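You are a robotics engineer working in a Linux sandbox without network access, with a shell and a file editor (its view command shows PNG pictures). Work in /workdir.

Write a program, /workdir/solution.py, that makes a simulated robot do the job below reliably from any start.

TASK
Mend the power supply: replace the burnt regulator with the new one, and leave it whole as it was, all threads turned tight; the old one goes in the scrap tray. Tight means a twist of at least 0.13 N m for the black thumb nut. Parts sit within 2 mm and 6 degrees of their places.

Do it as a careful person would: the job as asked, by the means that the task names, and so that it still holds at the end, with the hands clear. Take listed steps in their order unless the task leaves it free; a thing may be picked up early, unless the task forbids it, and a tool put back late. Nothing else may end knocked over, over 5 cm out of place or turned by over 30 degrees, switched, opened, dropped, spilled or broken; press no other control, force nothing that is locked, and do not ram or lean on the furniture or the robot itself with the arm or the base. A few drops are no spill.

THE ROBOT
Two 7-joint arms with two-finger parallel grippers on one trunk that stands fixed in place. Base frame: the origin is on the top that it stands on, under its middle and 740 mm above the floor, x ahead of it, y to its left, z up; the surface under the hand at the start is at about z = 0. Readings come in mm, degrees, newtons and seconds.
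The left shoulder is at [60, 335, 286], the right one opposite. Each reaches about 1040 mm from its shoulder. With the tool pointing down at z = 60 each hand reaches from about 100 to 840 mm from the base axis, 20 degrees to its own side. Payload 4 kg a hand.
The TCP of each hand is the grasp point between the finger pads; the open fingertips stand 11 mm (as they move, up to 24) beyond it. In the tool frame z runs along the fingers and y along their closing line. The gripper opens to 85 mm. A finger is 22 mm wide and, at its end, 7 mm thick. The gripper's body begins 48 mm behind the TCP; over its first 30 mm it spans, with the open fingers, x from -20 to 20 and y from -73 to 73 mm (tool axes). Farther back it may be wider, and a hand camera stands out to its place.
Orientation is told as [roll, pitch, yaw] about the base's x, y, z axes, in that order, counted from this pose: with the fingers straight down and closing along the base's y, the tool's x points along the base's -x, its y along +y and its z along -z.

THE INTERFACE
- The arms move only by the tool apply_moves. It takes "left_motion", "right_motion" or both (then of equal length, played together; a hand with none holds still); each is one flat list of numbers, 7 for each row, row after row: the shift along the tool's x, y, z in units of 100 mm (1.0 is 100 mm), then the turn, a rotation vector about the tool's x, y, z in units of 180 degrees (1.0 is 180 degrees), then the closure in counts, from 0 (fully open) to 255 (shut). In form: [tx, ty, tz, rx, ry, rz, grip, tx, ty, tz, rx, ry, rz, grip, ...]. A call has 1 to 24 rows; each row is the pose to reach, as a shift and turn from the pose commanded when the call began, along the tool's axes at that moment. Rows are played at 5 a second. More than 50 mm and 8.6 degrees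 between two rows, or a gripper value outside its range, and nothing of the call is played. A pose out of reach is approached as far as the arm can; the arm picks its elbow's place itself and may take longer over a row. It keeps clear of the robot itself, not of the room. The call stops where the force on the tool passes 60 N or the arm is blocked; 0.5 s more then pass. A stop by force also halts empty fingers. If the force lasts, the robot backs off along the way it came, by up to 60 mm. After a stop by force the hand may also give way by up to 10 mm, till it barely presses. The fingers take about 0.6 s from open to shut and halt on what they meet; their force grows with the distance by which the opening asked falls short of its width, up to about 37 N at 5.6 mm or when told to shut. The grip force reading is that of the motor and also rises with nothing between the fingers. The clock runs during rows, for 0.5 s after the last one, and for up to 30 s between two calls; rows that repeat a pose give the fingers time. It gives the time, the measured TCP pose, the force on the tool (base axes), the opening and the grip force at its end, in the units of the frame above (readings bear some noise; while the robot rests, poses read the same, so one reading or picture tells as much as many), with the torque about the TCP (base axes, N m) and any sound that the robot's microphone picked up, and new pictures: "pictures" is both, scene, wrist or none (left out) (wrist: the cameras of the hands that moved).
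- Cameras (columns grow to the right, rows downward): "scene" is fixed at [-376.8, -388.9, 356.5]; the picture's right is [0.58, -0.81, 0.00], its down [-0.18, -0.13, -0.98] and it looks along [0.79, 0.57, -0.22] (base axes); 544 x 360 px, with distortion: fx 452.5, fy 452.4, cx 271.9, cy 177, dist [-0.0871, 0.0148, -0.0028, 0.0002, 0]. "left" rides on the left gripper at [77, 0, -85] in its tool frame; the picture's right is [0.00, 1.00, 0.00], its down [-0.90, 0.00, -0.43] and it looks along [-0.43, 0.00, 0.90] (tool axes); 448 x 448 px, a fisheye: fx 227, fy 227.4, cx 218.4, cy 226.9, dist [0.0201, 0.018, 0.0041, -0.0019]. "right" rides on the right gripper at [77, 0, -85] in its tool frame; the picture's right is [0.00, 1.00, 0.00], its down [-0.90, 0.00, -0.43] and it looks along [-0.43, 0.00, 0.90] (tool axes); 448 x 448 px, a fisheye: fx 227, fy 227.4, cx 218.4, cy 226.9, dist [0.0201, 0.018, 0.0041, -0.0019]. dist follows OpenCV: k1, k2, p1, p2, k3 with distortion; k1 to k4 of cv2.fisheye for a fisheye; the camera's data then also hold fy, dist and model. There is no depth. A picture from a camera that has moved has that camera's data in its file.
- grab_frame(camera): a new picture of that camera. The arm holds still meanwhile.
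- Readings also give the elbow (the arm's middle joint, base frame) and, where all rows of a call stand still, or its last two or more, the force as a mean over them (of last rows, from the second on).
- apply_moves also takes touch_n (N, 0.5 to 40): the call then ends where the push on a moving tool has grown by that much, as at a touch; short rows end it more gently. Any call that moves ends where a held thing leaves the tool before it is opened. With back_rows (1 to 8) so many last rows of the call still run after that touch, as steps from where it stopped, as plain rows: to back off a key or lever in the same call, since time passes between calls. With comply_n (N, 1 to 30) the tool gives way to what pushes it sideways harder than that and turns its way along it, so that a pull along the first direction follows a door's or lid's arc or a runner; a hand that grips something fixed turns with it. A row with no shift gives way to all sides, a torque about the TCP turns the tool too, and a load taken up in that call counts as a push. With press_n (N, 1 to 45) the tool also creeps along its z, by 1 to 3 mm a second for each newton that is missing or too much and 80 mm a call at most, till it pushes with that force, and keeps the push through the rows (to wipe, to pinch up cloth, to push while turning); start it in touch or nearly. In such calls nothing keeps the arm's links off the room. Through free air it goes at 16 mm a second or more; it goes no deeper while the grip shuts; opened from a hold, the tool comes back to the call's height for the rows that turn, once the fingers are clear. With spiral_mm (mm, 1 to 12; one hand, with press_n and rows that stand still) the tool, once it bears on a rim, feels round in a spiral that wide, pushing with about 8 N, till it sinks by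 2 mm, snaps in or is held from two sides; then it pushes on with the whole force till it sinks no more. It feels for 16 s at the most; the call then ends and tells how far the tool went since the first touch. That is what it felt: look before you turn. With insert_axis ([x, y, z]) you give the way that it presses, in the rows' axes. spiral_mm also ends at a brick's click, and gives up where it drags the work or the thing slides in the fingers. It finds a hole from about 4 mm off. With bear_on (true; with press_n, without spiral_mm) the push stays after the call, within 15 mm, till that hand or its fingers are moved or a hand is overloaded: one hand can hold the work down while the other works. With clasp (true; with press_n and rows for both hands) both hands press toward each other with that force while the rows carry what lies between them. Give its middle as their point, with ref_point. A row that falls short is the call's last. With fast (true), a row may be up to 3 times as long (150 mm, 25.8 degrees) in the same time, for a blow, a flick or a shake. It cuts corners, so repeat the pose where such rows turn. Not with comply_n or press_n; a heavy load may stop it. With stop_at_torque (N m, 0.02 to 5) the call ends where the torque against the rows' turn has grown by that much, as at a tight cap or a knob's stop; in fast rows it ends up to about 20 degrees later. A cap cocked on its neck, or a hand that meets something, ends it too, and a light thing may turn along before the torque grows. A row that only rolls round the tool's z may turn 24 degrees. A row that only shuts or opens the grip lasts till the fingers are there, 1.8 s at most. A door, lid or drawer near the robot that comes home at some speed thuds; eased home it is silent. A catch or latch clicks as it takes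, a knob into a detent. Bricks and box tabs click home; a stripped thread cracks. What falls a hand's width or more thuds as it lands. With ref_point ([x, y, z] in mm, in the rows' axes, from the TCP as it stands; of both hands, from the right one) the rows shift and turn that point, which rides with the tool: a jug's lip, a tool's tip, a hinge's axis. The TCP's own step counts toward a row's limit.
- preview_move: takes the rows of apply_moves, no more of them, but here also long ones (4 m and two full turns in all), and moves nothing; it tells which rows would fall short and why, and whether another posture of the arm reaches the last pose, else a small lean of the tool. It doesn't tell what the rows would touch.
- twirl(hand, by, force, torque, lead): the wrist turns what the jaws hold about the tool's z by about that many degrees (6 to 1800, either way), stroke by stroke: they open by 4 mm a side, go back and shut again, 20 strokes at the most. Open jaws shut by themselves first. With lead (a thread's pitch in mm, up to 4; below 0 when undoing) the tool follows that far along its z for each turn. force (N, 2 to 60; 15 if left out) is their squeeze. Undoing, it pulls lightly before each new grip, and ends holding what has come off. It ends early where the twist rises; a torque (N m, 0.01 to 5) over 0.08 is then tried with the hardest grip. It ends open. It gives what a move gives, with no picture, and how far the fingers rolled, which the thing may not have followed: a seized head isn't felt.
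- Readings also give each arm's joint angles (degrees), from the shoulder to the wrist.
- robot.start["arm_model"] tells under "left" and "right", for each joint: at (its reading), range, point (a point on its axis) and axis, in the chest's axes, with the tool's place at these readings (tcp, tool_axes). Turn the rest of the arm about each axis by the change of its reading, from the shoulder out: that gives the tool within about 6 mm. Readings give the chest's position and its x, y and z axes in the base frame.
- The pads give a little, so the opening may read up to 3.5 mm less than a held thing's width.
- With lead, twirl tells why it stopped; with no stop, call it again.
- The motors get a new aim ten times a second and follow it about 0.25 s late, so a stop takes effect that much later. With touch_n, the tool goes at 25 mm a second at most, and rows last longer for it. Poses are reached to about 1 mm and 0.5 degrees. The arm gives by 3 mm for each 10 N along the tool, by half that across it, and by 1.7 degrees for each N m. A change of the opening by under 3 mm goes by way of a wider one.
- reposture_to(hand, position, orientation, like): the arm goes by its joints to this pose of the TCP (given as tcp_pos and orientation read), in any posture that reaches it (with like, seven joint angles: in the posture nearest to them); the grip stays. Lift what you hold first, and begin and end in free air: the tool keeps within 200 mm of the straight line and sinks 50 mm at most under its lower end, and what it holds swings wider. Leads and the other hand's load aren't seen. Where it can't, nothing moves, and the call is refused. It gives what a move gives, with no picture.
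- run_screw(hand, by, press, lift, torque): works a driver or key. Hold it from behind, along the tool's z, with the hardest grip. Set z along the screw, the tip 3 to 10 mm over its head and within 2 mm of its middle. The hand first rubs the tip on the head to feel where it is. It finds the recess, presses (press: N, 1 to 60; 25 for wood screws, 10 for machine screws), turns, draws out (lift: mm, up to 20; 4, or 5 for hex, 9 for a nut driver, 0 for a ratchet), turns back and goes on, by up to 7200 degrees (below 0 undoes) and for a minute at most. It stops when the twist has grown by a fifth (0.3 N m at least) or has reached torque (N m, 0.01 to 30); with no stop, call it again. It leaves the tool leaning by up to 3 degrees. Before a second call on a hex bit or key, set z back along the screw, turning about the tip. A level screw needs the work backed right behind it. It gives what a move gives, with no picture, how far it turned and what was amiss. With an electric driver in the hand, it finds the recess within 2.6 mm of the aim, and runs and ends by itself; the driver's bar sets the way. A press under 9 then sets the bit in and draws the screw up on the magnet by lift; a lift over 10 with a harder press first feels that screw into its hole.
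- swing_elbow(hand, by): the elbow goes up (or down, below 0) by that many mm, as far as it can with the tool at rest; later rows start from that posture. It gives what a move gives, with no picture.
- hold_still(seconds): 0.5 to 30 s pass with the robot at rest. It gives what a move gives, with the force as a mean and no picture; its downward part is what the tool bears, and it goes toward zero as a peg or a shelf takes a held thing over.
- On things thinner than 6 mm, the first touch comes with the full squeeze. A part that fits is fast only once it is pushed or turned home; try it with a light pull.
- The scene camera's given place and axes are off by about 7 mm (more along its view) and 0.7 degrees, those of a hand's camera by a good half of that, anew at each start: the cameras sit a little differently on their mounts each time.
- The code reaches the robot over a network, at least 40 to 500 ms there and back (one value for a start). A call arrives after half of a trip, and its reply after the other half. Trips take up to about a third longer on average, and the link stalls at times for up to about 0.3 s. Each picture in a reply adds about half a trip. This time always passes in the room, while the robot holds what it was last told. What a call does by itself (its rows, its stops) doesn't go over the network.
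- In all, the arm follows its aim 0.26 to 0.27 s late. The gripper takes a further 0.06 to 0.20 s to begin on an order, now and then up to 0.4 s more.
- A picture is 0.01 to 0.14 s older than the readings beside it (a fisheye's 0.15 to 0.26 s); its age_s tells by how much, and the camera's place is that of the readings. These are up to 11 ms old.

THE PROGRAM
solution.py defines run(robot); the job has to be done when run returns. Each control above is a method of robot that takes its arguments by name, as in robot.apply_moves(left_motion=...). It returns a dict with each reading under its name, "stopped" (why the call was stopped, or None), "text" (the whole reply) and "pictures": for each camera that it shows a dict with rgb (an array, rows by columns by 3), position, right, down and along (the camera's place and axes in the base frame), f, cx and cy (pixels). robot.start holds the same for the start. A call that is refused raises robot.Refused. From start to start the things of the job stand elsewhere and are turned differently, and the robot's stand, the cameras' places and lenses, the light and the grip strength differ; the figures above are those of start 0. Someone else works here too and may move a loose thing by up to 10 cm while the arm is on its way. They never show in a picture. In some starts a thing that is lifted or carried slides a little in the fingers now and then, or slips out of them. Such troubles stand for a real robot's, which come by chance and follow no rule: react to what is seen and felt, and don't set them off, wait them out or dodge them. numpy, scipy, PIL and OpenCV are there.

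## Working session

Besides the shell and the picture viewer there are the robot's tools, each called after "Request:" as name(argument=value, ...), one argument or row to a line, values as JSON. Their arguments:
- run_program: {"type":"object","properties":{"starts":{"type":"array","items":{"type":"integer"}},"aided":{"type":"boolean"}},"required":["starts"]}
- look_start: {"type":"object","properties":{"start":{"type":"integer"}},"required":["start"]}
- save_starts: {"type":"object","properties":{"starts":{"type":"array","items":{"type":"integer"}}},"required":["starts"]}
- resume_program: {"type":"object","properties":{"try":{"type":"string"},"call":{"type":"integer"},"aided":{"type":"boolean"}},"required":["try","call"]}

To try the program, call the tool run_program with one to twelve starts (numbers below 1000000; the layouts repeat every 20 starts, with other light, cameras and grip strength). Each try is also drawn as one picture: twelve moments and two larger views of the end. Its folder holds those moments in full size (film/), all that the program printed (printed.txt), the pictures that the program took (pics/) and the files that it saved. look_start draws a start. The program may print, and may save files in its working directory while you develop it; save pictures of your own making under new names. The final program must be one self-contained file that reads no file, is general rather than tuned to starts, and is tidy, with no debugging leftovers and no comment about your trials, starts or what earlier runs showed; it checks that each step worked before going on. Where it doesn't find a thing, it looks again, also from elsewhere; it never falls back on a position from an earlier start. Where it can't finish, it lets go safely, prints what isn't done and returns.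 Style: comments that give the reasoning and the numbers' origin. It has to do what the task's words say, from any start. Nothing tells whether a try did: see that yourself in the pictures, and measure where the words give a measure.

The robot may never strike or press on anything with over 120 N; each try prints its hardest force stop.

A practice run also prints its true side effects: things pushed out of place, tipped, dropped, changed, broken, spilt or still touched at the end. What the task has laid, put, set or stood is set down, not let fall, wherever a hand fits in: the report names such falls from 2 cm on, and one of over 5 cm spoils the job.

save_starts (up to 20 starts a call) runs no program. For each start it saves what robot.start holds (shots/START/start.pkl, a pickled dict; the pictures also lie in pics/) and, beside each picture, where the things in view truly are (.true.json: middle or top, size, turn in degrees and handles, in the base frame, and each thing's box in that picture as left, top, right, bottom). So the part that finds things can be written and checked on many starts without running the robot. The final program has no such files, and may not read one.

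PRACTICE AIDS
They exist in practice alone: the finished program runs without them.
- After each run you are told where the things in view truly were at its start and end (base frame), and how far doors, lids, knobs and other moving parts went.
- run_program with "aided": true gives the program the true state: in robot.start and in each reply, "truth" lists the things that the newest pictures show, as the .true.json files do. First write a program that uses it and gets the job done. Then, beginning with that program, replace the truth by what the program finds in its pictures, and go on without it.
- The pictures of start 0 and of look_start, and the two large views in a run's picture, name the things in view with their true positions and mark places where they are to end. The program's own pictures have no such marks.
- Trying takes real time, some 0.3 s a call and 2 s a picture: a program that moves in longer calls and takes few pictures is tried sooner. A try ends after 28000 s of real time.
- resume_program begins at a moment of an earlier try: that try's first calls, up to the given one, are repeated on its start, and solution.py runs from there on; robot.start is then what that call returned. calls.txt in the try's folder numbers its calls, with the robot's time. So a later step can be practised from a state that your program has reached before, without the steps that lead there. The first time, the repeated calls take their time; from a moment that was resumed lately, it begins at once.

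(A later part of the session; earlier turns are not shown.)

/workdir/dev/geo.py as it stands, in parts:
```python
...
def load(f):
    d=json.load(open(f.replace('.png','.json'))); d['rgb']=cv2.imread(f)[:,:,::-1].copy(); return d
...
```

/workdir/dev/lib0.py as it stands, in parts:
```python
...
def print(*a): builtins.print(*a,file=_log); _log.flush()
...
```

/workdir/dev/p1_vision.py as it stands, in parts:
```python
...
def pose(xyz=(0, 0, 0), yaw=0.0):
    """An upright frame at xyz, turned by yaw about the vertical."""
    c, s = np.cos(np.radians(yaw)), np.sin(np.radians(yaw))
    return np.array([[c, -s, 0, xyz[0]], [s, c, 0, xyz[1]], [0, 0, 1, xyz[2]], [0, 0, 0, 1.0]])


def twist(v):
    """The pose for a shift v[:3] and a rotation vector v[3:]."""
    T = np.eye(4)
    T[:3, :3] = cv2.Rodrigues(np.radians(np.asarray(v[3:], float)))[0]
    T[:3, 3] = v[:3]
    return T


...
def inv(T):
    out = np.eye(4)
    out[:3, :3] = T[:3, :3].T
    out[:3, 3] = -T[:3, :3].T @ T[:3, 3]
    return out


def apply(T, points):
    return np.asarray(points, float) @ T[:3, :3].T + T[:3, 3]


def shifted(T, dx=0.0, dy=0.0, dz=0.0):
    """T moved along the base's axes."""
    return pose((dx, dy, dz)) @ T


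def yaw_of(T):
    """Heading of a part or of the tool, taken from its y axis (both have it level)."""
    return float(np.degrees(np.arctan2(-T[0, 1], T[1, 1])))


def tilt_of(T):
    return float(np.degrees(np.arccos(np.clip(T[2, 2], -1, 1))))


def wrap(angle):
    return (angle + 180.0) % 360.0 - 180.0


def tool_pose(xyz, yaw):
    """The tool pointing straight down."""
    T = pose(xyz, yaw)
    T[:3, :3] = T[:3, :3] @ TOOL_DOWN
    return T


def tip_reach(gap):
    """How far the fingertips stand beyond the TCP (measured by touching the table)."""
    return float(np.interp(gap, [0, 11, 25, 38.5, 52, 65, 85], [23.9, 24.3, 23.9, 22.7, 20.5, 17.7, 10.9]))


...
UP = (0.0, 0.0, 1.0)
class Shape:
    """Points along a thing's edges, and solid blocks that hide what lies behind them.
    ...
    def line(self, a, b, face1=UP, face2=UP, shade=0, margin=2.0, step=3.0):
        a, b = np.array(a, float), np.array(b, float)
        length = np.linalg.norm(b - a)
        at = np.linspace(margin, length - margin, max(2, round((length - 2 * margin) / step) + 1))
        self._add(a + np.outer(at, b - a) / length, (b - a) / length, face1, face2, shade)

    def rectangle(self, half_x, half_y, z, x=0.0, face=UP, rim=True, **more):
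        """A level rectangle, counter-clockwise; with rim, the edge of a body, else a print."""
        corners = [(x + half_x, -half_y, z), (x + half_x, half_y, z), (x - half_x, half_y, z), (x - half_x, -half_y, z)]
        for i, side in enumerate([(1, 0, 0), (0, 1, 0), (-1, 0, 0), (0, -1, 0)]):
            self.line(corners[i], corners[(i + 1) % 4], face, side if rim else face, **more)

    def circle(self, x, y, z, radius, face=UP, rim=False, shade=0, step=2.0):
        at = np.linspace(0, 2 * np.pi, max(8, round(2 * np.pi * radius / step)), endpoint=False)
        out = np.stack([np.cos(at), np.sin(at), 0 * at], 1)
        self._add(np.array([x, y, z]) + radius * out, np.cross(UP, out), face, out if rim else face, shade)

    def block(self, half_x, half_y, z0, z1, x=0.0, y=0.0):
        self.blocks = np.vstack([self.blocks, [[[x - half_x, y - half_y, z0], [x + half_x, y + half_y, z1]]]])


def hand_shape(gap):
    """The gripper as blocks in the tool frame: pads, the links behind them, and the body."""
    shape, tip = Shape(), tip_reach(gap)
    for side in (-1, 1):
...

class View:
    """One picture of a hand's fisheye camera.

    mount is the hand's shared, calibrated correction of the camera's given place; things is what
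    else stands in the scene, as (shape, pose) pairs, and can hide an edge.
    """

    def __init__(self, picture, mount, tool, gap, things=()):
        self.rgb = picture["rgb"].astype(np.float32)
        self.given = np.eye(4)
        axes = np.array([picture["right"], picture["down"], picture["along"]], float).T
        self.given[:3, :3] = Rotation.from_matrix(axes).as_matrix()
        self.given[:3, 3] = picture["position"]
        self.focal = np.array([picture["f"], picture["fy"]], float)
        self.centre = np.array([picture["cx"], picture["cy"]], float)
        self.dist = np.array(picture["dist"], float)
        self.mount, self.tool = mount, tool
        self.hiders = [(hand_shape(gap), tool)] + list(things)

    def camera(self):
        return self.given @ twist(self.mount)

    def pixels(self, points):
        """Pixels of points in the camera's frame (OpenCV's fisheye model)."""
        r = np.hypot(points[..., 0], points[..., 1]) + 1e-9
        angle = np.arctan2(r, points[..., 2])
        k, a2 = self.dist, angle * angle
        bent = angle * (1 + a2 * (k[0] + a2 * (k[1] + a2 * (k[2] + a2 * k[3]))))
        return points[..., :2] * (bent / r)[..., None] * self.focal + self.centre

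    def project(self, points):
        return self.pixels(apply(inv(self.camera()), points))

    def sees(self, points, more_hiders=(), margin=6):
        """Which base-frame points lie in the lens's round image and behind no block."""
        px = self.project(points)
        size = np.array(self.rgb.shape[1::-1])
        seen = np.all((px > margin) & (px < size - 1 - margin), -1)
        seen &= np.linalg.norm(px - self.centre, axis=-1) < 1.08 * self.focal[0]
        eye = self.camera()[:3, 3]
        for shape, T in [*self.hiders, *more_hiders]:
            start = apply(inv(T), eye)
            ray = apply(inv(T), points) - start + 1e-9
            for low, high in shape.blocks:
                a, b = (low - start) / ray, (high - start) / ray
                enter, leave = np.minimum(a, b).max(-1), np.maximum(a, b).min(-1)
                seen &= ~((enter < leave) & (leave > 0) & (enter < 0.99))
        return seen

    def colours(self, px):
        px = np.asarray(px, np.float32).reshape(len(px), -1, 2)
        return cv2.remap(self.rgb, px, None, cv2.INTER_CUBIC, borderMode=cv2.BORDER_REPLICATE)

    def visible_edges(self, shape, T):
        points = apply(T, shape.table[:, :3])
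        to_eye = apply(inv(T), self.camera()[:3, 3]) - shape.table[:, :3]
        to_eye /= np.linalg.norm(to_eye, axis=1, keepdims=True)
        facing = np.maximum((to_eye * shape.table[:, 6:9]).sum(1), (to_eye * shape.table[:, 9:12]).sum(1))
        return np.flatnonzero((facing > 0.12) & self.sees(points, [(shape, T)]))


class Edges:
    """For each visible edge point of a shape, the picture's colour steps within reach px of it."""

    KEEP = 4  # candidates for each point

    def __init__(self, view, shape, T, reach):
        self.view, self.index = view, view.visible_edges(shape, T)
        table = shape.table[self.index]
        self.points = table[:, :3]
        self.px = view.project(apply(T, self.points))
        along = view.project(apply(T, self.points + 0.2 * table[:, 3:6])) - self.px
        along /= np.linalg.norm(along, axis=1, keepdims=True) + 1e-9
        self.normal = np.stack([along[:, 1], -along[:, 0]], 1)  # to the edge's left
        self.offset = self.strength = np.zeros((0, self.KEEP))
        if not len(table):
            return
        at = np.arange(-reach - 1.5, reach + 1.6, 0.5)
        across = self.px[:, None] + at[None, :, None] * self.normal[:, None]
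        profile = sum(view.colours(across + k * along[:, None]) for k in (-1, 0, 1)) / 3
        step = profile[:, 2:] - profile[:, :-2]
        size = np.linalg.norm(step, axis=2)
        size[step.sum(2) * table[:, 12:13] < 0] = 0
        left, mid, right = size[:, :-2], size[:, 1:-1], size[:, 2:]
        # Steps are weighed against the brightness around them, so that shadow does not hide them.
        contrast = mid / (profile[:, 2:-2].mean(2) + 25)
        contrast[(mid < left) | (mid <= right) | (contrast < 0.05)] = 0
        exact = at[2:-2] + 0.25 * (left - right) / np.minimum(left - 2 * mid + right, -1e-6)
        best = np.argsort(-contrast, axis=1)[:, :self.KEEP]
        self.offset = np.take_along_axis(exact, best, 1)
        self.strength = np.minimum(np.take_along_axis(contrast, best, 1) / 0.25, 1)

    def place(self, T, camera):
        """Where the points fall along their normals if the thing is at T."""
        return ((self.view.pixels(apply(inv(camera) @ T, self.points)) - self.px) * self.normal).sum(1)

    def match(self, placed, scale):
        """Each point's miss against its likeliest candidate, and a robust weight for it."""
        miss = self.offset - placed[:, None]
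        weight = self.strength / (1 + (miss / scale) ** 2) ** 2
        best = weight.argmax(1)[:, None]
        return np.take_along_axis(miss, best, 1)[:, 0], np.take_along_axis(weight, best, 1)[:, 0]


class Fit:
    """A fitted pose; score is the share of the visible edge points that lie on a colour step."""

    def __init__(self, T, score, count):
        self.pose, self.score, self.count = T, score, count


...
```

View /workdir/pics/a.png

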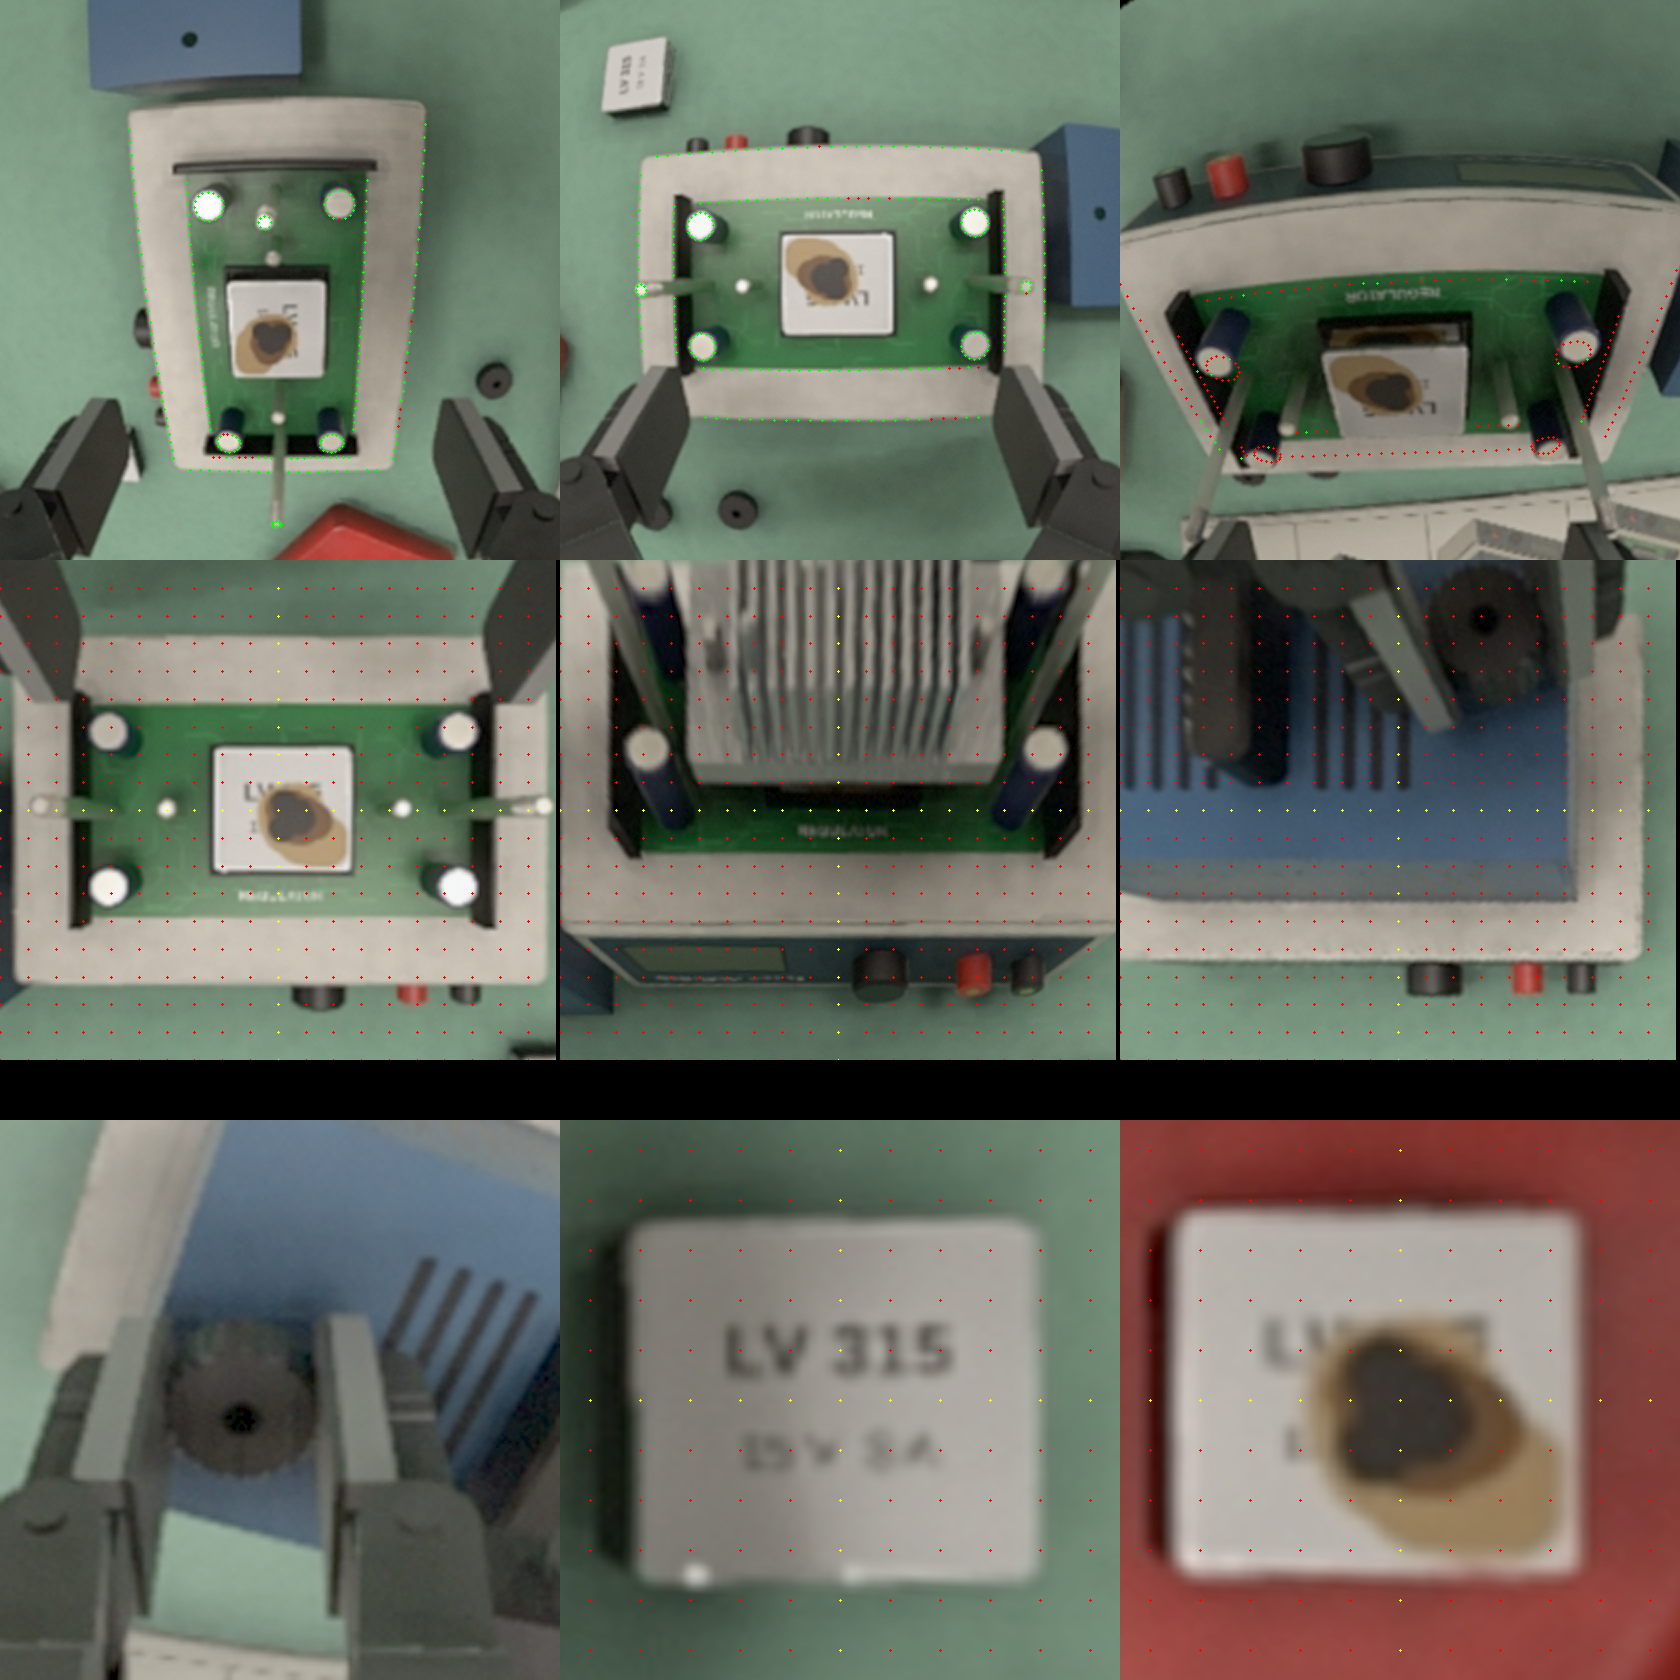

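```bash
cd /workdir/dev; python3 - <<'E'
s=open('p1_vision.py').read()
s=s.replace('''        self.blocks = np.vstack([self.blocks, [[[x - half_x, y - half_y, z0], [x + half_x, y + half_y, z1]]]])
''','''        self.blocks = np.vstack([self.blocks, [[[x - half_x, y - half_y, z0], [x + half_x, y + half_y, z1]]]])

    def join(self, other, offset):
        self.table = np.vstack([self.table, other.table + np.r_[offset, np.zeros(10)]])
        self.blocks = np.vstack([self.blocks, other.blocks + offset])
''')
a=s.index('class View:'); b=s.index('class Edges:')
s=s[:a]+'''class View:
    """One picture of a hand's fisheye camera.

    mount is the camera's calibrated correction of its given place, shared by all its pictures.
    hiders maps the hand and the things on the table to (shape, pose): they can hide an edge.
    mat is the colour of the bench mat to this camera, against which all tints are judged.
    """

    def __init__(self, picture, mount, hiders, mat=None):
        self.rgb = picture["rgb"].astype(np.float32)
        self.given = np.eye(4)
        axes = np.array([picture["right"], picture["down"], picture["along"]], float).T
        self.given[:3, :3] = Rotation.from_matrix(axes).as_matrix()
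        self.given[:3, 3] = picture["position"]
        self.focal = np.array([picture["f"], picture["fy"]], float)
        self.centre = np.array([picture["cx"], picture["cy"]], float)
        self.dist = np.array(picture["dist"], float)
        self.mount, self.hiders = mount, hiders
        self.mat = self._commonest_green() if mat is None else mat

    def _commonest_green(self):
        rgb = self.rgb.reshape(-1, 3)
        return np.median(rgb[(rgb[:, 1] > 1.15 * rgb[:, 0]) & (rgb[:, 1] > rgb[:, 2]) & (rgb[:, 1] > 50)], axis=0)

    def camera(self):
        return self.given @ twist(self.mount)

    def pixels(self, points):
        """Pixels of points in the camera's frame (OpenCV's fisheye model)."""
        r = np.hypot(points[..., 0], points[..., 1]) + 1e-9
        angle = np.minimum(np.arctan2(r, points[..., 2]), 1.5)
        k, a2 = self.dist, angle * angle
        bent = angle * (1 + a2 * (k[0] + a2 * (k[1] + a2 * (k[2] + a2 * k[3]))))
        return points[..., :2] * (bent / r)[..., None] * self.focal + self.centre

    def project(self, points):
        return self.pixels(apply(inv(self.camera()), points))

    def sees(self, points, but=None, also=()):
        """Which base-frame points lie in the lens's round image and behind no hider (but one)."""
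        px = self.project(points)
        seen = np.all((px > 6) & (px < np.array(self.rgb.shape[1::-1]) - 7), -1)
        seen &= np.linalg.norm(px - self.centre, axis=-1) < 1.08 * self.focal[0]
        eye = self.camera()[:3, 3]
        for shape, T in [hider for key, hider in self.hiders.items() if key is not but] + list(also):
            start = apply(inv(T), eye)
            ray = (apply(inv(T), points[seen]) - start + 1e-9).T
            hidden = np.zeros(ray.shape[1], bool)
            for low, high in shape.blocks:
                a, b = (low - start)[:, None] / ray, (high - start)[:, None] / ray
                enter, leave = np.minimum(a, b).max(0), np.maximum(a, b).min(0)
                hidden |= (enter < leave) & (leave > 0) & (enter < 0.99)
            seen[seen] = ~hidden
        return seen

    def colours(self, px):
        px = np.asarray(px, np.float32)
        rgb = cv2.remap(self.rgb, px.reshape(len(px), -1, 2), None, cv2.INTER_CUBIC, borderMode=cv2.BORDER_REPLICATE)
        return rgb.reshape(px.shape[:-1] + (3,))

    def has_tint(self, points, tint):
        """Which points show a tint. Log ratios to the mat cancel the camera's gain and cast.

        Grey things have about 0.4 more red against green than the mat, the tray 2, and the cover
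        has 0.7 more blue; shadow on the mat dims it by up to 0.9.
        """
        ratio = np.log((np.maximum(self.colours(self.project(points)), 0) + 6) / (self.mat + 6))
        light = ratio[..., 1]
        red, blue = ratio[..., 0] - light, ratio[..., 2] - light
        mat = (np.hypot(red, blue) < 0.19) & (light > -1.0)
        return {
            "mat": mat,
            "solid": ~mat,
            "red": red > 0.95,
            "blue": (blue > 0.35) & (blue - red > 0.35),
            "pale": (red > 0.19) & (red < 0.8) & (light > -0.55),
            "dark": ~mat & (red < 0.95) & (light < -0.55),
        }[tint]

    def visible_edges(self, thing, T):
        table = thing.shape.table
        to_eye = apply(inv(T), self.camera()[:3, 3]) - table[:, :3]
        to_eye /= np.linalg.norm(to_eye, axis=1, keepdims=True)
        facing = np.maximum((to_eye * table[:, 6:9]).sum(1), (to_eye * table[:, 9:12]).sum(1))
        return table[(facing > 0.12) & self.sees(apply(T, table[:, :3]), but=thing, also=[(thing.shape, T)])]


'''+s[b:]
s=s.replace('''    """For each visible edge point of a shape,''','''    """For each visible edge point of a thing,''')
s=s.replace('''    def __init__(self, view, shape, T, reach):
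        self.view, self.index = view, view.visible_edges(shape, T)
        table = shape.table[self.index]
        self.points = table[:, :3]
''','''    def __init__(self, view, thing, T, reach):
        table = view.visible_edges(thing, T)
        self.view, self.points = view, table[:, :3]
''')
a=s.index('class Fit:')
s=s[:a]+'''# A fitted pose; score is the share of the visible edge points that lie on a clear colour step.
Fit = namedtuple("Fit", "pose score")

FLAT = (30, 30, 0, 0, 0, 30)  # a thing that stands on a known level: x, y and yaw are free
ROUGH = (30, 30, 6, 1, 1, 30)  # the same, to a camera whose place is not calibrated yet
FREE = (10, 10, 10, 10, 10, 10)
MOUNT_SPREAD = (4, 4, 4, 0.5, 0.5, 0.5)  # a little over the stated error of a hand camera's place


def fit(views, thing, T, spread=FLAT, reaches=(5, 2.5), calibrate=False):
    """Move a thing's shape from the pose T until its edges lie on the pictures' colour steps.

    spread tells how far the thing may plausibly be from T, along and about its own axes (0 holds
    that axis). With calibrate, the camera's mount is fitted too, and changed in place.
    """
    mount = views[0].mount
    spread = np.r_[spread, MOUNT_SPREAD if calibrate else np.zeros(6)]
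    free = np.flatnonzero(spread)
    x = np.r_[np.zeros(6), mount]

    def placed(x):
        at, on_hand = T @ twist(x[:6]), twist(x[6:])
        return [e.place(at, e.view.given @ on_hand) for e in edges]

    def matched(now, scale):
        return [np.concatenate(v) for v in zip(*[e.match(p, scale) for e, p in zip(edges, now)])]

    for reach in reaches:
        edges = [Edges(view, thing, T @ twist(x[:6]), reach) for view in views]
        now = placed(x)
        nudged = [np.concatenate(placed(x + 0.01 * np.eye(12)[i])) for i in free]
        slopes = (np.stack(nudged, 1) - np.concatenate(now)[:, None]) / 0.01
        for scale in np.geomspace(0.8 * reach, 0.2 * reach + 0.2, 6):
            miss, weight = matched(now, scale)
            normal = slopes.T @ (slopes * weight[:, None]) + np.diag(spread[free] ** -2.0)
            x[free] += np.linalg.solve(normal, slopes.T @ (weight * miss) - x[free] / spread[free] ** 2)
            now = placed(x)
        mount[:] = x[6:]
    miss, weight = matched(now, 1.0)
    on_edge = (np.abs(miss) < 0.8) & (weight > 0.3)
    return Fit(T @ twist(x[:6]), float(on_edge.sum() / max(len(miss), 30)))


def best_fit(view, thing, T, spread, drops=(0,)):
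    """Fit from several starts, because the rows of fins and slots along x also match when shifted."""
    starts = [T @ pose((dx, 0, -drop)) for drop in drops for dx in (0, -4, 4)]
    best = max((fit([view], thing, start, spread) for start in starts), key=lambda found: found.score)
    return fit([view], thing, best.pose, spread, reaches=(2.5,))
'''
s=s.replace('''def tool_pose(xyz, yaw):''','''def upright(T, z=0.0):
    """A thing at T, stood level at height z."""
    return pose((T[0, 3], T[1, 3], z), yaw_of(T))


def apart(A, B):
    """The level distance between two poses."""
    return float(np.linalg.norm(A[:2, 3] - B[:2, 3]))


def tool_pose(xyz, yaw):''')
open('p1_vision.py','w').write(s)
open('p0_head.py','w').write('''"""Mend the power supply: swap its burnt regulator for the new one and close it again.

The leaflet builds the supply in the order regulator, heat sink, fan, cover, two thumb nuts. The
parts come off in the reverse order, wait on free spots of the bench, and go back the way round
they were. All seeing is done with the hand cameras: a thing is first picked out by its tint, then
a model of its edges is fitted to the picture. A held part is measured in the same picture as the
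case, so neither a camera error nor a slide in the fingers spoils the aim. Every step is checked,
and is repeated from a fresh look if something has moved, slipped or is in the way.

Units are mm, degrees, N and N m.
"""

from collections import namedtuple

import cv2
import numpy as np
from scipy import ndimage
from scipy.spatial.transform import Rotation
''')
E
cat > p2_things.py <<'E'


# --------------------------------------------------------------------------
# The things of the job. Sizes were measured by fitting edges to close pictures from several
# sides. A thing's origin is under its middle; all parts sit in the case with its x along theirs.
# --------------------------------------------------------------------------

DOWN = (0.0, 0.0, -1.0)


class Thing:
    """size: half length, half width, height. patch: a prism of one tint by which it is picked out,
    as (tint, half length, half width, lower z, upper z). It looks alike when turned by symmetry."""

    symmetry = 180

    def __init__(self):
        self.pose = None
        self.shape = Shape()
        self.outline(self.shape)

    def recognise(self, view, T):
        """The pose of a fitted look-alike if it is this thing, turned as near as may be to its last."""
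        turn = 0 if self.pose is None else wrap(yaw_of(self.pose) - yaw_of(T))
        return T @ pose(yaw=self.symmetry * round(turn / self.symmetry))


class Part(Thing):
    """seat: its place in the case. width: between the fingers, which close along its y turned by
    grip_yaw, their tips that high above its foot. lead: how far above the seat it meets its guides."""

    grip_yaw = 0
    seated = False

    def grips(self):
        """The tool's possible poses in the part's frame."""
        return [tool_pose((0, 0, self.tips + tip_reach(self.width)), self.grip_yaw + turn)
                for turn in range(0, 360, 180 if self.symmetry >= 90 else 45)]


class Nut(Part):
    size, patch, symmetry = (11.5, 11.5, 12), ("dark", 10, 10, 4, 11), 1
    width, tips, lead = 22, 2.5, 7

    def __init__(self, name, x):
        super().__init__()
        self.name, self.seat = name, (x, 0, 103)

    def outline(self, shape):
        shape.circle(0, 0, 11, 11.2, rim=True, shade=-1)
        shape.circle(0, 0, 4.5, 11.2, face=DOWN, rim=True, shade=-1)
        shape.circle(0, 0, 12, 2.2, shade=-1)
        shape.block(7.5, 7.5, 1, 11)


class Cover(Part):
    name, size, patch = "cover", (66, 38, 72), ("blue", 66, 38, 3, 54)
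    seat, width, grip_yaw, tips, lead = (0, 0, 48), 12, 90, 57.5, 12  # held by its handle

    def outline(self, shape):
        shape.rectangle(65.9, 37.9, 55, step=4)
        shape.rectangle(65.9, 37.9, 0, face=DOWN, step=4)
        shape.rectangle(5.7, 23.3, 68.6, shade=-1, margin=4)
        for side in (-1, 1):
            shape.circle(52 * side, 0, 55, 2.8, shade=-1)
            for x in side * np.array([12, 18, 24, 30]):  # the air slots
                shape.line((x + 1.46, -20, 55), (x + 1.46, 20, 55), shade=-1, step=9)
                shape.line((x - 1.46, 20, 55), (x - 1.46, -20, 55), shade=-1, step=9)
        shape.block(65, 37, 0.5, 54.5)
        shape.block(5, 22, 55, 70)


class Fan(Part):
    name, size, patch, symmetry = "fan", (25, 25, 15), ("solid", 25, 25, 1, 14), 90
    seat, width, tips, lead = (0, 0, 83), 50, 3, 7

    def outline(self, shape):
        shape.rectangle(24.9, 24.9, 15, margin=5)
        shape.rectangle(24.9, 24.9, 0, face=DOWN, margin=5)
        shape.circle(0, 0, 15, 9.6, shade=1)  # the label
        shape.circle(0, 0, 15, 22.5, shade=-1, step=5)
        for x in (-20, 20):
            for y in (-20, 20):
                shape.circle(x, y, 15, 1.8, shade=-1)
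        shape.block(24, 24, 0.5, 14.5)


class Sink(Part):
    name, size, patch = "heat sink", (39, 25, 28), ("solid", 39, 25, 0, 5)
    seat, width, tips, lead = (0, 0, 62), 50, 3, 13

    def outline(self, shape):
        for side in (-1, 1):
            shape.line((39 * side, -25, 5.3), (39 * side, 25, 5.3), UP, (side, 0, 0), margin=4, step=2)
            shape.circle(32 * side, 0, 5.3, 2.6, shade=-1)
            shape.line((-22, 25 * side, 20), (22, 25 * side, 20), (0, -side, 0), (0, -side, 0), step=4)
            for end in (-1, 1):
                shape.line((27 * end, 25 * side, 5.3), (36 * end, 25 * side, 5.3), UP, (0, side, 0), margin=0)
        for x in range(-24, 25, 4):  # the fins' tops
            shape.line((x + 1, -12, 20.3), (x + 1, 12, 20.3), shade=1, margin=0, step=24)
            shape.line((x - 1, 12, 20.3), (x - 1, -12, 20.3), shade=1, margin=0, step=24)
        shape.block(38.5, 24.5, 0.5, 4.5)
        shape.block(24.5, 24.5, 4, 20)


class Regulator(Part):
    size, patch = (20, 18, 14), ("pale", 20, 18, 14, 14)
    seat, width, tips, lead = (0, 0, 48), 36, 6.8, 6  # the tips stay above the socket's 5.6 mm rim

    def __init__(self, burnt):
        super().__init__()
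        self.name, self.burnt = "burnt regulator" if burnt else "new regulator", burnt

    def outline(self, shape):
        shape.rectangle(20, 18, 14, shade=1, margin=3, step=2)
        shape.rectangle(20, 17.5, 0, face=DOWN, margin=4, step=4)
        shape.block(19.5, 17, 0.5, 13.5)

    def recognise(self, view, T):
        """The burnt one has a brown stain. The new one's bold line of print lies on its +y side."""
        x, y = np.meshgrid(np.arange(-13.0, 14), np.arange(-13.0, 14))
        rgb = view.colours(view.project(apply(T, np.dstack([x, y, 0 * x + 14])))) + 6
        brown = np.log(rgb[..., 0] / rgb[..., 2])
        if (np.percentile(brown, 90) - np.percentile(brown, 10) > 0.3) != self.burnt:
            return None
        grey = rgb.mean(2)
        ink = 1 - grey / ndimage.grey_closing(grey, size=(11, 11))
        return T if ink[np.abs(y - 5) < 4].mean() > ink[np.abs(y + 5) < 4].mean() else T @ pose(yaw=180)


class Tray(Thing):
    name, size, patch = "scrap tray", (60, 50, 26), ("red", 59, 49, 3, 25)
    floor = 4

    def outline(self, shape):
        shape.rectangle(59.8, 49.4, 25.4, margin=12, step=4)


class Case(Thing):
    """The case with the parts that are seated in it; their poses follow its own."""

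    name, size = "power supply", (86, 68, 120)

    def __init__(self, parts):
        self.parts, self.pose = parts, None
        self.rebuild()

    def rebuild(self):
        self.shape = shape = Shape()
        shape.block(84, 54, 0, 44)
        for side in (-1, 1):
            # Rounded edges and the black rails show sharply only as skylines, on their far sides.
            inward_x, inward_y = [(-side, 0, 0)] * 2, [(0, -side, 0)] * 2
            shape.line((85.9 * side, -48, 45.3), (85.9 * side, 48, 45.3), *inward_x, step=5)
            shape.line((-78, 55.9 * side, 45.3), (78, 55.9 * side, 45.3), *inward_y, step=5)
            shape.line((62.6 * side, -33 * side, 61), (62.6 * side, 33 * side, 61), *inward_x, shade=-1)
            shape.line((56 * side, 33.8 * side, 48.7), (-56 * side, 33.8 * side, 48.7), shade=-1, step=4)  # the board
            shape.circle(52 * side, 0, 110, 1.6, shade=1)  # a stud's tip
            shape.block(1.5, 1.5, 48, 108, x=52 * side)
            shape.block(1.2, 35, 46, 59, x=61.3 * side)
            for y in (-22, 22):  # the capacitors' bright tops
                shape.circle(49.5 * side, y, 67.2, 5, shade=1)
                shape.block(4.5, 4.5, 48, 66, x=49.5 * side, y=y)
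        inside = [part for part in self.parts if part.seated]
        for part in inside:
            shape.join(part.shape, part.seat)
        closed = any(isinstance(part, Cover) for part in inside)
        self.patch = ("blue", 66, 38, 51, 102) if closed else ("solid", 86, 56, 3, 45)

    def seat_of(self, part):
        return self.pose @ pose(part.seat)

    def find_front(self, views):
        """Turn the pose so that the knob and the two terminals stick out at -y, as they do."""
        def controls_seen(T):
            hits = 0
            for x, tint in ((14, "dark"), (48, "red"), (66, "dark")):
                points = apply(T, [(x + dx, y, 24) for dx in (-2, 0, 2) for y in (-60, -62, -64)])
                hits += sum((view.has_tint(points, tint) & view.sees(points, self, [(self.shape, T)])).sum() for view in views)
            return hits

        self.pose = max((self.pose, self.pose @ pose(yaw=180)), key=controls_seen)


# --------------------------------------------------------------------------
# The bench: finding things on it, and room for the hand and for parts
# --------------------------------------------------------------------------

CELL = 3.0
CORNER = np.array([-120.0, -640.0])  # the mapped part of the bench spans what the arms can work on
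CELLS = np.stack(np.meshgrid(np.arange(CORNER[0], 640, CELL), np.arange(CORNER[1], 640, CELL), indexing="ij"), -1)


def cells_at(z):
    return np.dstack([CELLS, np.full(CELLS.shape[:2], float(z))])


def search(view, thing, count=4):
    """The likeliest upright poses of a thing: where a patch of its size and tint has a border of another.

    A prism's footprint is what shows its tint both at its lower and at its upper level.
    """
    tint, half_x, half_y, *levels = thing.patch
    shown = np.minimum(*[view.sees(points, but=thing) * (2.0 * view.has_tint(points, tint) - 1)
                         for points in map(cells_at, levels)])
    span = int((np.hypot(half_x, half_y) + 9) / CELL)
    x, y = CELL * np.mgrid[-span:span + 1, -span:span + 1]
    yaws = np.arange(0, thing.symmetry, 7.5)
    scores = []
    for yaw in np.radians(yaws):
        out = np.maximum(np.abs(x * np.cos(yaw) + y * np.sin(yaw)) - half_x, np.abs(y * np.cos(yaw) - x * np.sin(yaw)) - half_y)
        inside, border = out < -1, (out > 2) & (out < 9)
        scores.append(cv2.filter2D(shown, -1, (inside / inside.sum() - border / border.sum()) / 2))
    score, best_yaw = np.max(scores, 0), yaws[np.argmax(scores, 0)]
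    poses = []
    while len(poses) < count and score.max() > 0.5:
        cell = np.unravel_index(score.argmax(), score.shape)
        poses.append(pose((*CELLS[cell], 0), best_yaw[cell]))
        score[np.linalg.norm(CELLS - CELLS[cell], axis=-1) < half_x + half_y] = 0
    return poses


class Bench:
    """Where the mat was bare when last seen. What is neither bare nor a known thing counts as tall."""

    def __init__(self):
        self.bare = np.zeros(CELLS.shape[:2], bool)

    def update(self, view):
        points, eye = cells_at(0), view.camera()[:3, 3]
        steep = np.linalg.norm(CELLS - eye[:2], axis=-1) < 1.5 * eye[2]  # flatter rays land too vaguely
        seen = view.sees(points) & steep
        self.bare[seen] = view.has_tint(points, "mat")[seen]

    def room(self, things):
        """A function that tells how far points are, on the level, from anything that reaches up to them."""
        height = np.where(ndimage.binary_opening(~self.bare, iterations=2, border_value=1), np.inf, 0)
        spans = [(np.abs(apply(inv(upright(thing.pose)), cells_at(0))[..., :2]) - thing.size[:2]).max(-1) for thing in things]
        for thing, out in zip(things, spans):  # a thing also accounts for the blur and shadow around it
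            height[(out < 15 + 0.3 * thing.size[2]) & np.isinf(height)] = 0
        for thing, out in zip(things, spans):
            height[out < 0] = np.maximum(height[out < 0], thing.size[2])
        levels = np.array([0, 32, 80, 125])  # above the bench, the low parts, the cover and the case
        distance = np.stack([CELL * ndimage.distance_transform_edt(height <= level) for level in levels])

        def room_at(points):
            cell = np.clip(np.round((points[..., :2] - CORNER) / CELL).astype(int), 0, np.array(height.shape) - 1)
            level = np.maximum(np.searchsorted(levels, points[..., 2]) - 1, 0)
            return distance[level, cell[..., 0], cell[..., 1]]

        return room_at
E
cat > tools.py <<'E'
import sys,glob,json,os
exec(''.join(open(f).read() for f in sorted(glob.glob('/workdir/dev/p[0-4]_*.py'))))
from geo import load, ortho
CAM=np.eye(4); CAM[:3,:3]=np.array([[0,1,0],[-0.9027,0,-0.4302],[-0.4302,0,0.9027]]).T; CAM[:3,3]=[77,0,-85]
def mkview(f,mount,gap=85,things=(),mat=None):
    p=load(f); v=View(p,np.array(mount,float),{},mat); v.tool=v.given@inv(CAM); v.hiders={'hand':(hand_shape(gap),v.tool),**{t:(t.shape,t.pose) for t in things}}; v.name=f; return v
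def draw(v,items,sc=3,crop=None,size=200):
    im=cv2.resize((255*(v.rgb[:,:,::-1]/255)**0.7).astype(np.uint8),None,fx=sc,fy=sc,interpolation=cv2.INTER_CUBIC)
    for thing,T in items:
        e=Edges(v,thing,T,2.5); miss,w=e.match(np.zeros(len(e.px)),1.0)
        for p,m,ww in zip(e.px,miss,w):
            cv2.circle(im,tuple(int(round(c)) for c in (p+0.5)*sc-0.5),1,(0,255,0) if abs(m)<0.8 and ww>0.3 else (0,0,255),-1)
    if crop is None:
        c=np.clip(v.project(items[0][1][:3,3]),size/2,448-size/2).astype(int); crop=(c[0]-size//2,c[1]-size//2,c[0]+size//2,c[1]+size//2)
    return im[crop[1]*sc:crop[3]*sc,crop[0]*sc:crop[2]*sc]
def tile(ims,cols,out='/workdir/pics/a.png'):
    H=max(i.shape[0] for i in ims);W=max(i.shape[1] for i in ims)
    ims=[np.pad(i,((0,H-i.shape[0]),(0,W-i.shape[1]),(0,0))) for i in ims]
    while len(ims)%cols: ims.append(np.zeros_like(ims[0]))
    cv2.imwrite(out,np.vstack([np.hstack(ims[i:i+cols]) for i in range(0,len(ims),cols)]))
def P(T): return np.r_[T[:3,3],yaw_of(T),tilt_of(T)].round(1).tolist()
np.set_printoptions(suppress=True,linewidth=170)
E
cat > t1.py <<'E'
from tools import *
import time
parts=[Nut('a',52),Nut('b',-52),Cover(),Fan(),Sink(),Regulator(True)]
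for p in parts: p.seated=True
case=Case(parts)
t0=time.time()
for s in range(20):
    tr={}
    for c in('right','left','scene'):
        for t in json.load(open(f'../shots/{s}/pics/000_{c}.true.json'))['things']:
            if 'centre' in t: tr[t['name']]=t
    for c in('right','left'):
        v=mkview(f'../shots/{s}/pics/000_{c}.png',np.zeros(6)); out=[]
        for th,n in((case,'supply cover'),(Regulator(False),'regulator'),(Tray(),'scrap tray'),(Nut('',0),''),(Fan(),''),(Sink(),''),(Cover(),''),(Regulator(True),'')):
            for T in search(v,th):
                f=max((best_fit(v,th,fit([v],th,T@pose(yaw=y),ROUGH,(8,4)).pose,ROUGH) for y in(0,90)),key=lambda f:f.score)
                R=th.recognise(v,f.pose)
                if R is None: continue
                if n in tr and np.hypot(*(R[:2,3]-tr[n]['centre'][:2]))<25:
                    if th is case: case.pose=upright(R); case.find_front([v]); R=case.pose; case.pose=None
                    out.append(f"{n[:3]} {f.score:.2f} d{np.hypot(*(R[:2,3]-tr[n]['centre'][:2])):.0f} y{wrap(yaw_of(R)-tr[n]['yaw']):.0f}")
                elif f.score>0.4: out.append(f"FALSE-{type(th).__name__} {f.score:.2f}@{R[0,3]:.0f},{R[1,3]:.0f}")
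        print(s,c[0],v.mat.astype(int),' | '.join(out))
print(time.time()-t0)
E
python3 t1.py
```

```text
0 r [ 94 126 100] reg 1.00 d7 y0 | FALSE-Regulator 0.42@233,92 | scr 0.96 d7 y-180 | FALSE-Nut 0.51@630,330 | FALSE-Nut 0.55@311,94 | FALSE-Sink 0.44@630,-315
0 l [ 89 121  97] FALSE-Regulator 0.44@492,75 | FALSE-Regulator 0.78@347,215 | FALSE-Nut 0.62@596,136 | FALSE-Nut 0.56@589,3 | FALSE-Nut 0.55@516,55
1 r [107 154 138] reg 1.00 d4 y-1 | FALSE-Regulator 0.55@317,162 | FALSE-Regulator 0.44@232,166 | FALSE-Regulator 0.40@275,165 | scr 0.96 d5 y179 | FALSE-Nut 0.50@573,391
1 l [108 156 140] reg 1.00 d9 y1 | FALSE-Regulator 0.55@312,305 | FALSE-Regulator 0.54@611,101 | FALSE-Nut 0.48@549,86 | FALSE-Nut 0.57@544,222 | FALSE-Nut 0.53@477,116
2 r [ 87 120  97] reg 1.00 d3 y0 | FALSE-Regulator 0.56@630,-493 | FALSE-Regulator 0.51@357,161 | scr 0.94 d2 y-180 | FALSE-Nut 0.75@327,150 | FALSE-Nut 0.53@294,189 | FALSE-Nut 0.52@594,148 | FALSE-Regulator 0.48@249,273
2 l [ 95 136 114] FALSE-Regulator 0.45@259,257 | FALSE-Regulator 0.56@564,380 | FALSE-Nut 0.62@605,106 | FALSE-Nut 0.50@592,88 | FALSE-Nut 0.43@622,316 | FALSE-Nut 0.44@395,143 | FALSE-Sink 0.43@318,265
3 r [104 137 111] reg 1.00 d8 y1 | FALSE-Regulator 0.55@636,581 | scr 1.00 d9 y179 | FALSE-Nut 0.48@606,152 | FALSE-Nut 0.45@235,74 | FALSE-Nut 0.40@580,200 | FALSE-Sink 0.46@233,202 | FALSE-Regulator 0.42@161,97
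3 l [128 172 146] reg 0.91 d3 y-0 | FALSE-Regulator 0.55@241,214 | scr 0.98 d11 y180 | FALSE-Nut 0.53@582,-35 | FALSE-Nut 0.41@598,-127 | FALSE-Nut 0.40@595,-4
4 r [ 88 125  98] reg 0.96 d4 y-1 | FALSE-Regulator 0.45@300,155 | FALSE-Regulator 0.44@224,189 | scr 1.00 d6 y179 | FALSE-Nut 0.47@618,9 | FALSE-Nut 0.45@296,175 | FALSE-Nut 0.41@624,135
4 l [ 88 127 100] FALSE-Regulator 0.43@287,309 | FALSE-Regulator 0.59@204,148 | FALSE-Nut 0.52@227,221 | FALSE-Nut 0.59@633,-43 | FALSE-Nut 0.41@286,263
5 r [ 81 115  93] reg 1.00 d5 y0 | FALSE-Regulator 0.46@440,174 | scr 0.96 d1 y1 | FALSE-Nut 0.63@396,233 | FALSE-Nut 0.43@625,354 | FALSE-Nut 0.64@410,172 | FALSE-Regulator 0.47@399,329
5 l [ 88 121  98] sup 0.80 d4 y-0 | FALSE-Regulator 0.51@396,305 | FALSE-Regulator 0.54@572,341 | FALSE-Regulator 0.44@470,323 | FALSE-Regulator 0.43@424,137 | FALSE-Nut 0.53@399,203 | FALSE-Fan 0.44@661,-44 | FALSE-Sink 0.43@587,322 | FALSE-Sink 0.57@620,651
6 r [ 82 118  98] reg 0.88 d5 y-0 | FALSE-Regulator 0.52@268,43 | FALSE-Regulator 0.53@194,10 | FALSE-Regulator 0.56@227,25 | scr 0.96 d4 y178
6 l [ 82 130 116] reg 0.89 d4 y0 | FALSE-Regulator 0.51@203,178 | FALSE-Regulator 0.56@221,131 | FALSE-Nut 0.47@128,127 | FALSE-Sink 0.46@154,5
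7 r [114 150 118] reg 0.98 d2 y0 | FALSE-Regulator 0.49@328,-23 | FALSE-Regulator 0.49@247,-40 | FALSE-Regulator 0.47@538,-161 | scr 0.88 d4 y180 | FALSE-Tray 0.52@643,-376 | FALSE-Nut 0.52@555,103 | FALSE-Nut 0.54@311,-1 | FALSE-Nut 0.52@543,325 | FALSE-Nut 0.46@249,-23
7 l [109 149 122] FALSE-Regulator 0.45@199,70 | FALSE-Regulator 0.43@284,103 | FALSE-Regulator 0.62@645,51 | FALSE-Tray 0.97@306,-191 | FALSE-Nut 0.46@529,128 | FALSE-Nut 0.48@645,146
8 r [ 98 138 117] reg 0.89 d5 y0 | FALSE-Regulator 0.44@430,63 | scr 0.97 d4 y1 | FALSE-Sink 0.42@648,-276
8 l [ 93 130 110] reg 0.97 d8 y-0 | FALSE-Regulator 0.50@362,202 | scr 0.90 d11 y0 | FALSE-Nut 0.52@333,120 | FALSE-Regulator 0.42@348,53
9 r [131 182 158] FALSE-Nut 0.47@327,-105 | FALSE-Sink 0.40@237,-10 | FALSE-Regulator 0.47@381,-72 | FALSE-Regulator 0.46@237,-98
9 l [113 162 138] FALSE-Regulator 0.55@376,-111 | FALSE-Regulator 0.62@358,-2 | FALSE-Regulator 0.55@297,-14 | FALSE-Nut 0.47@352,-98
10 r [105 135 109] reg 0.93 d3 y-0 | FALSE-Regulator 0.56@160,54 | FALSE-Regulator 0.54@598,551 | scr 0.99 d5 y-0 | FALSE-Nut 0.47@545,-9
10 l [ 86 117  91] 
11 r [ 90 127 106] reg 0.88 d2 y0 | scr 0.92 d7 y0 | FALSE-Nut 0.44@390,163 | FALSE-Nut 0.62@335,180 | FALSE-Nut 0.53@582,76 | FALSE-Regulator 0.48@263,235 | FALSE-Regulator 0.47@401,183
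11 l [ 97 141 118] reg 0.98 d8 y1 | FALSE-Regulator 0.62@288,297 | scr 0.95 d6 y-0 | FALSE-Nut 0.55@598,66 | FALSE-Nut 0.50@578,41 | FALSE-Fan 0.40@212,57 | FALSE-Fan 0.43@393,134 | FALSE-Sink 0.50@595,294 | FALSE-Regulator 0.62@257,206
12 r [ 83 119 103] FALSE-Regulator 0.52@333,-38 | FALSE-Regulator 0.49@213,-107 | FALSE-Regulator 0.51@309,-82 | FALSE-Regulator 0.54@502,-46 | scr 0.99 d1 y-180 | FALSE-Tray 0.49@602,-270 | FALSE-Nut 0.51@634,-40 | FALSE-Nut 0.48@527,61 | FALSE-Sink 0.43@339,-237
12 l [ 82 119 103] reg 1.00 d2 y-0 | FALSE-Regulator 0.45@260,18 | FALSE-Regulator 0.54@615,519 | FALSE-Regulator 0.51@335,-15 | scr 0.98 d2 y180 | FALSE-Tray 0.47@605,-446 | FALSE-Nut 0.56@569,93 | FALSE-Nut 0.52@593,292 | FALSE-Nut 0.48@608,375 | FALSE-Nut 0.47@600,333
13 r [ 83 114  89] reg 0.94 d8 y-0 | FALSE-Regulator 0.45@309,145 | FALSE-Regulator 0.49@227,139 | scr 0.97 d11 y-180 | FALSE-Nut 0.48@300,161
13 l [ 97 133 102] reg 1.00 d5 y1 | FALSE-Regulator 0.68@301,277 | FALSE-Regulator 0.52@642,2 | scr 1.00 d14 y179 | FALSE-Nut 0.53@618,102 | FALSE-Nut 0.60@602,73 | FALSE-Fan 0.41@231,89
14 r [ 86 117  94] FALSE-Regulator 0.45@611,-145 | scr 0.96 d7 y-180
14 l [ 89 121  99] FALSE-Regulator 0.65@309,-16 | FALSE-Regulator 0.53@591,290 | FALSE-Regulator 0.46@518,81 | scr 1.00 d4 y-180 | FALSE-Nut 0.57@619,126 | FALSE-Nut 0.52@601,249 | FALSE-Nut 0.46@279,-38 | FALSE-Sink 0.50@290,-32 | FALSE-Sink 0.52@265,-107 | FALSE-Regulator 0.40@464,-83
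15 r [ 96 132 108] reg 1.00 d3 y-1 | FALSE-Regulator 0.40@331,183 | scr 0.96 d6 y-180 | FALSE-Nut 0.50@604,99
15 l [ 93 127 105] reg 1.00 d1 y-91 | FALSE-Nut 0.51@331,223 | FALSE-Nut 0.49@606,58 | FALSE-Nut 0.43@629,616 | FALSE-Nut 0.53@624,87 | FALSE-Sink 0.43@604,312 | FALSE-Sink 0.48@408,-93 | FALSE-Sink 0.49@412,127 | FALSE-Regulator 0.45@460,267 | FALSE-Regulator 0.45@334,154
16 r [ 78 106  87] reg 0.99 d9 y0 | FALSE-Regulator 0.47@308,111 | FALSE-Regulator 0.45@388,125 | FALSE-Regulator 0.45@626,-563 | scr 1.00 d10 y179 | FALSE-Nut 0.52@314,138 | FALSE-Nut 0.46@275,167 | FALSE-Sink 0.45@77,-331
16 l [ 94 124  99] FALSE-Regulator 0.59@375,99 | FALSE-Regulator 0.42@643,-25 | FALSE-Regulator 0.51@346,271 | FALSE-Nut 0.44@592,71 | FALSE-Nut 0.56@606,92 | FALSE-Sink 0.42@578,333
17 r [113 154 126] reg 0.89 d2 y-0 | FALSE-Regulator 0.42@164,121 | scr 0.93 d4 y179 | FALSE-Nut 0.41@296,180 | FALSE-Nut 0.47@145,198
17 l [107 147 121] reg 1.00 d4 y0 | FALSE-Regulator 0.54@646,76 | FALSE-Regulator 0.53@302,168 | FALSE-Nut 0.48@583,67 | FALSE-Nut 0.47@575,200 | FALSE-Nut 0.43@212,209 | FALSE-Nut 0.41@643,263 | FALSE-Sink 0.42@284,197 | FALSE-Regulator 0.44@300,120
18 r [107 145 117] reg 0.89 d6 y-1 | FALSE-Regulator 0.47@584,-655 | FALSE-Regulator 0.53@142,69 | scr 0.87 d5 y180 | FALSE-Nut 0.53@621,230 | FALSE-Nut 0.45@207,42 | FALSE-Nut 0.43@603,389 | FALSE-Nut 0.49@168,89
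18 l [105 141 111] FALSE-Regulator 0.56@646,45 | FALSE-Regulator 0.51@589,554 | FALSE-Nut 0.53@572,61 | FALSE-Nut 0.52@594,196 | FALSE-Nut 0.51@500,91 | FALSE-Sink 0.41@279,114
19 r [104 151 132] reg 1.00 d6 y-0 | FALSE-Regulator 0.45@248,179 | scr 0.99 d6 y180 | FALSE-Nut 0.64@639,450 | FALSE-Nut 0.50@244,207 | FALSE-Nut 0.48@535,191 | FALSE-Regulator 0.46@357,280 | FALSE-Regulator 0.55@190,251
19 l [110 155 135] FALSE-Regulator 0.42@347,281 | FALSE-Regulator 0.47@508,428 | FALSE-Regulator 0.45@219,241 | FALSE-Nut 0.54@632,106 | FALSE-Nut 0.48@536,130 | FALSE-Nut 0.47@549,149 | FALSE-Nut 0.45@222,264
319.6835126876831
```

```bash
cd /workdir/dev; cat > t2.py <<'E'
from tools import *
parts=[Nut('a',52),Nut('b',-52),Cover(),Fan(),Sink(),Regulator(True)]
for p in parts: p.seated=True
case=Case(parts); ims=[]
for s in (0,1,6,9,12,16):
    v=mkview(f'../shots/{s}/pics/000_right.png',np.zeros(6))
    pts=cells_at(102); rgb=v.colours(v.project(pts)).clip(0,255).astype(np.uint8)[...,::-1]
    o=rgb.copy()
    for t,c in (('mat',(0,160,0)),('pale',(255,255,255)),('dark',(60,60,60)),('red',(0,0,255)),('blue',(255,0,0))): o[v.has_tint(pts,t)]=c
    o[~v.sees(pts)]=0
    ims+=[cv2.resize(i[:,60:370],None,fx=1.5,fy=1.5,interpolation=cv2.INTER_NEAREST) for i in (rgb,o)]
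    print(s,[(P(T),round(best_fit(v,case,fit([v],case,T,ROUGH,(8,4)).pose,ROUGH).score,2)) for T in search(v,case)])
tile(ims,4)
E
python3 t2.py
```

```text
0 []
1 []
6 []
9 []
12 []
16 []
```

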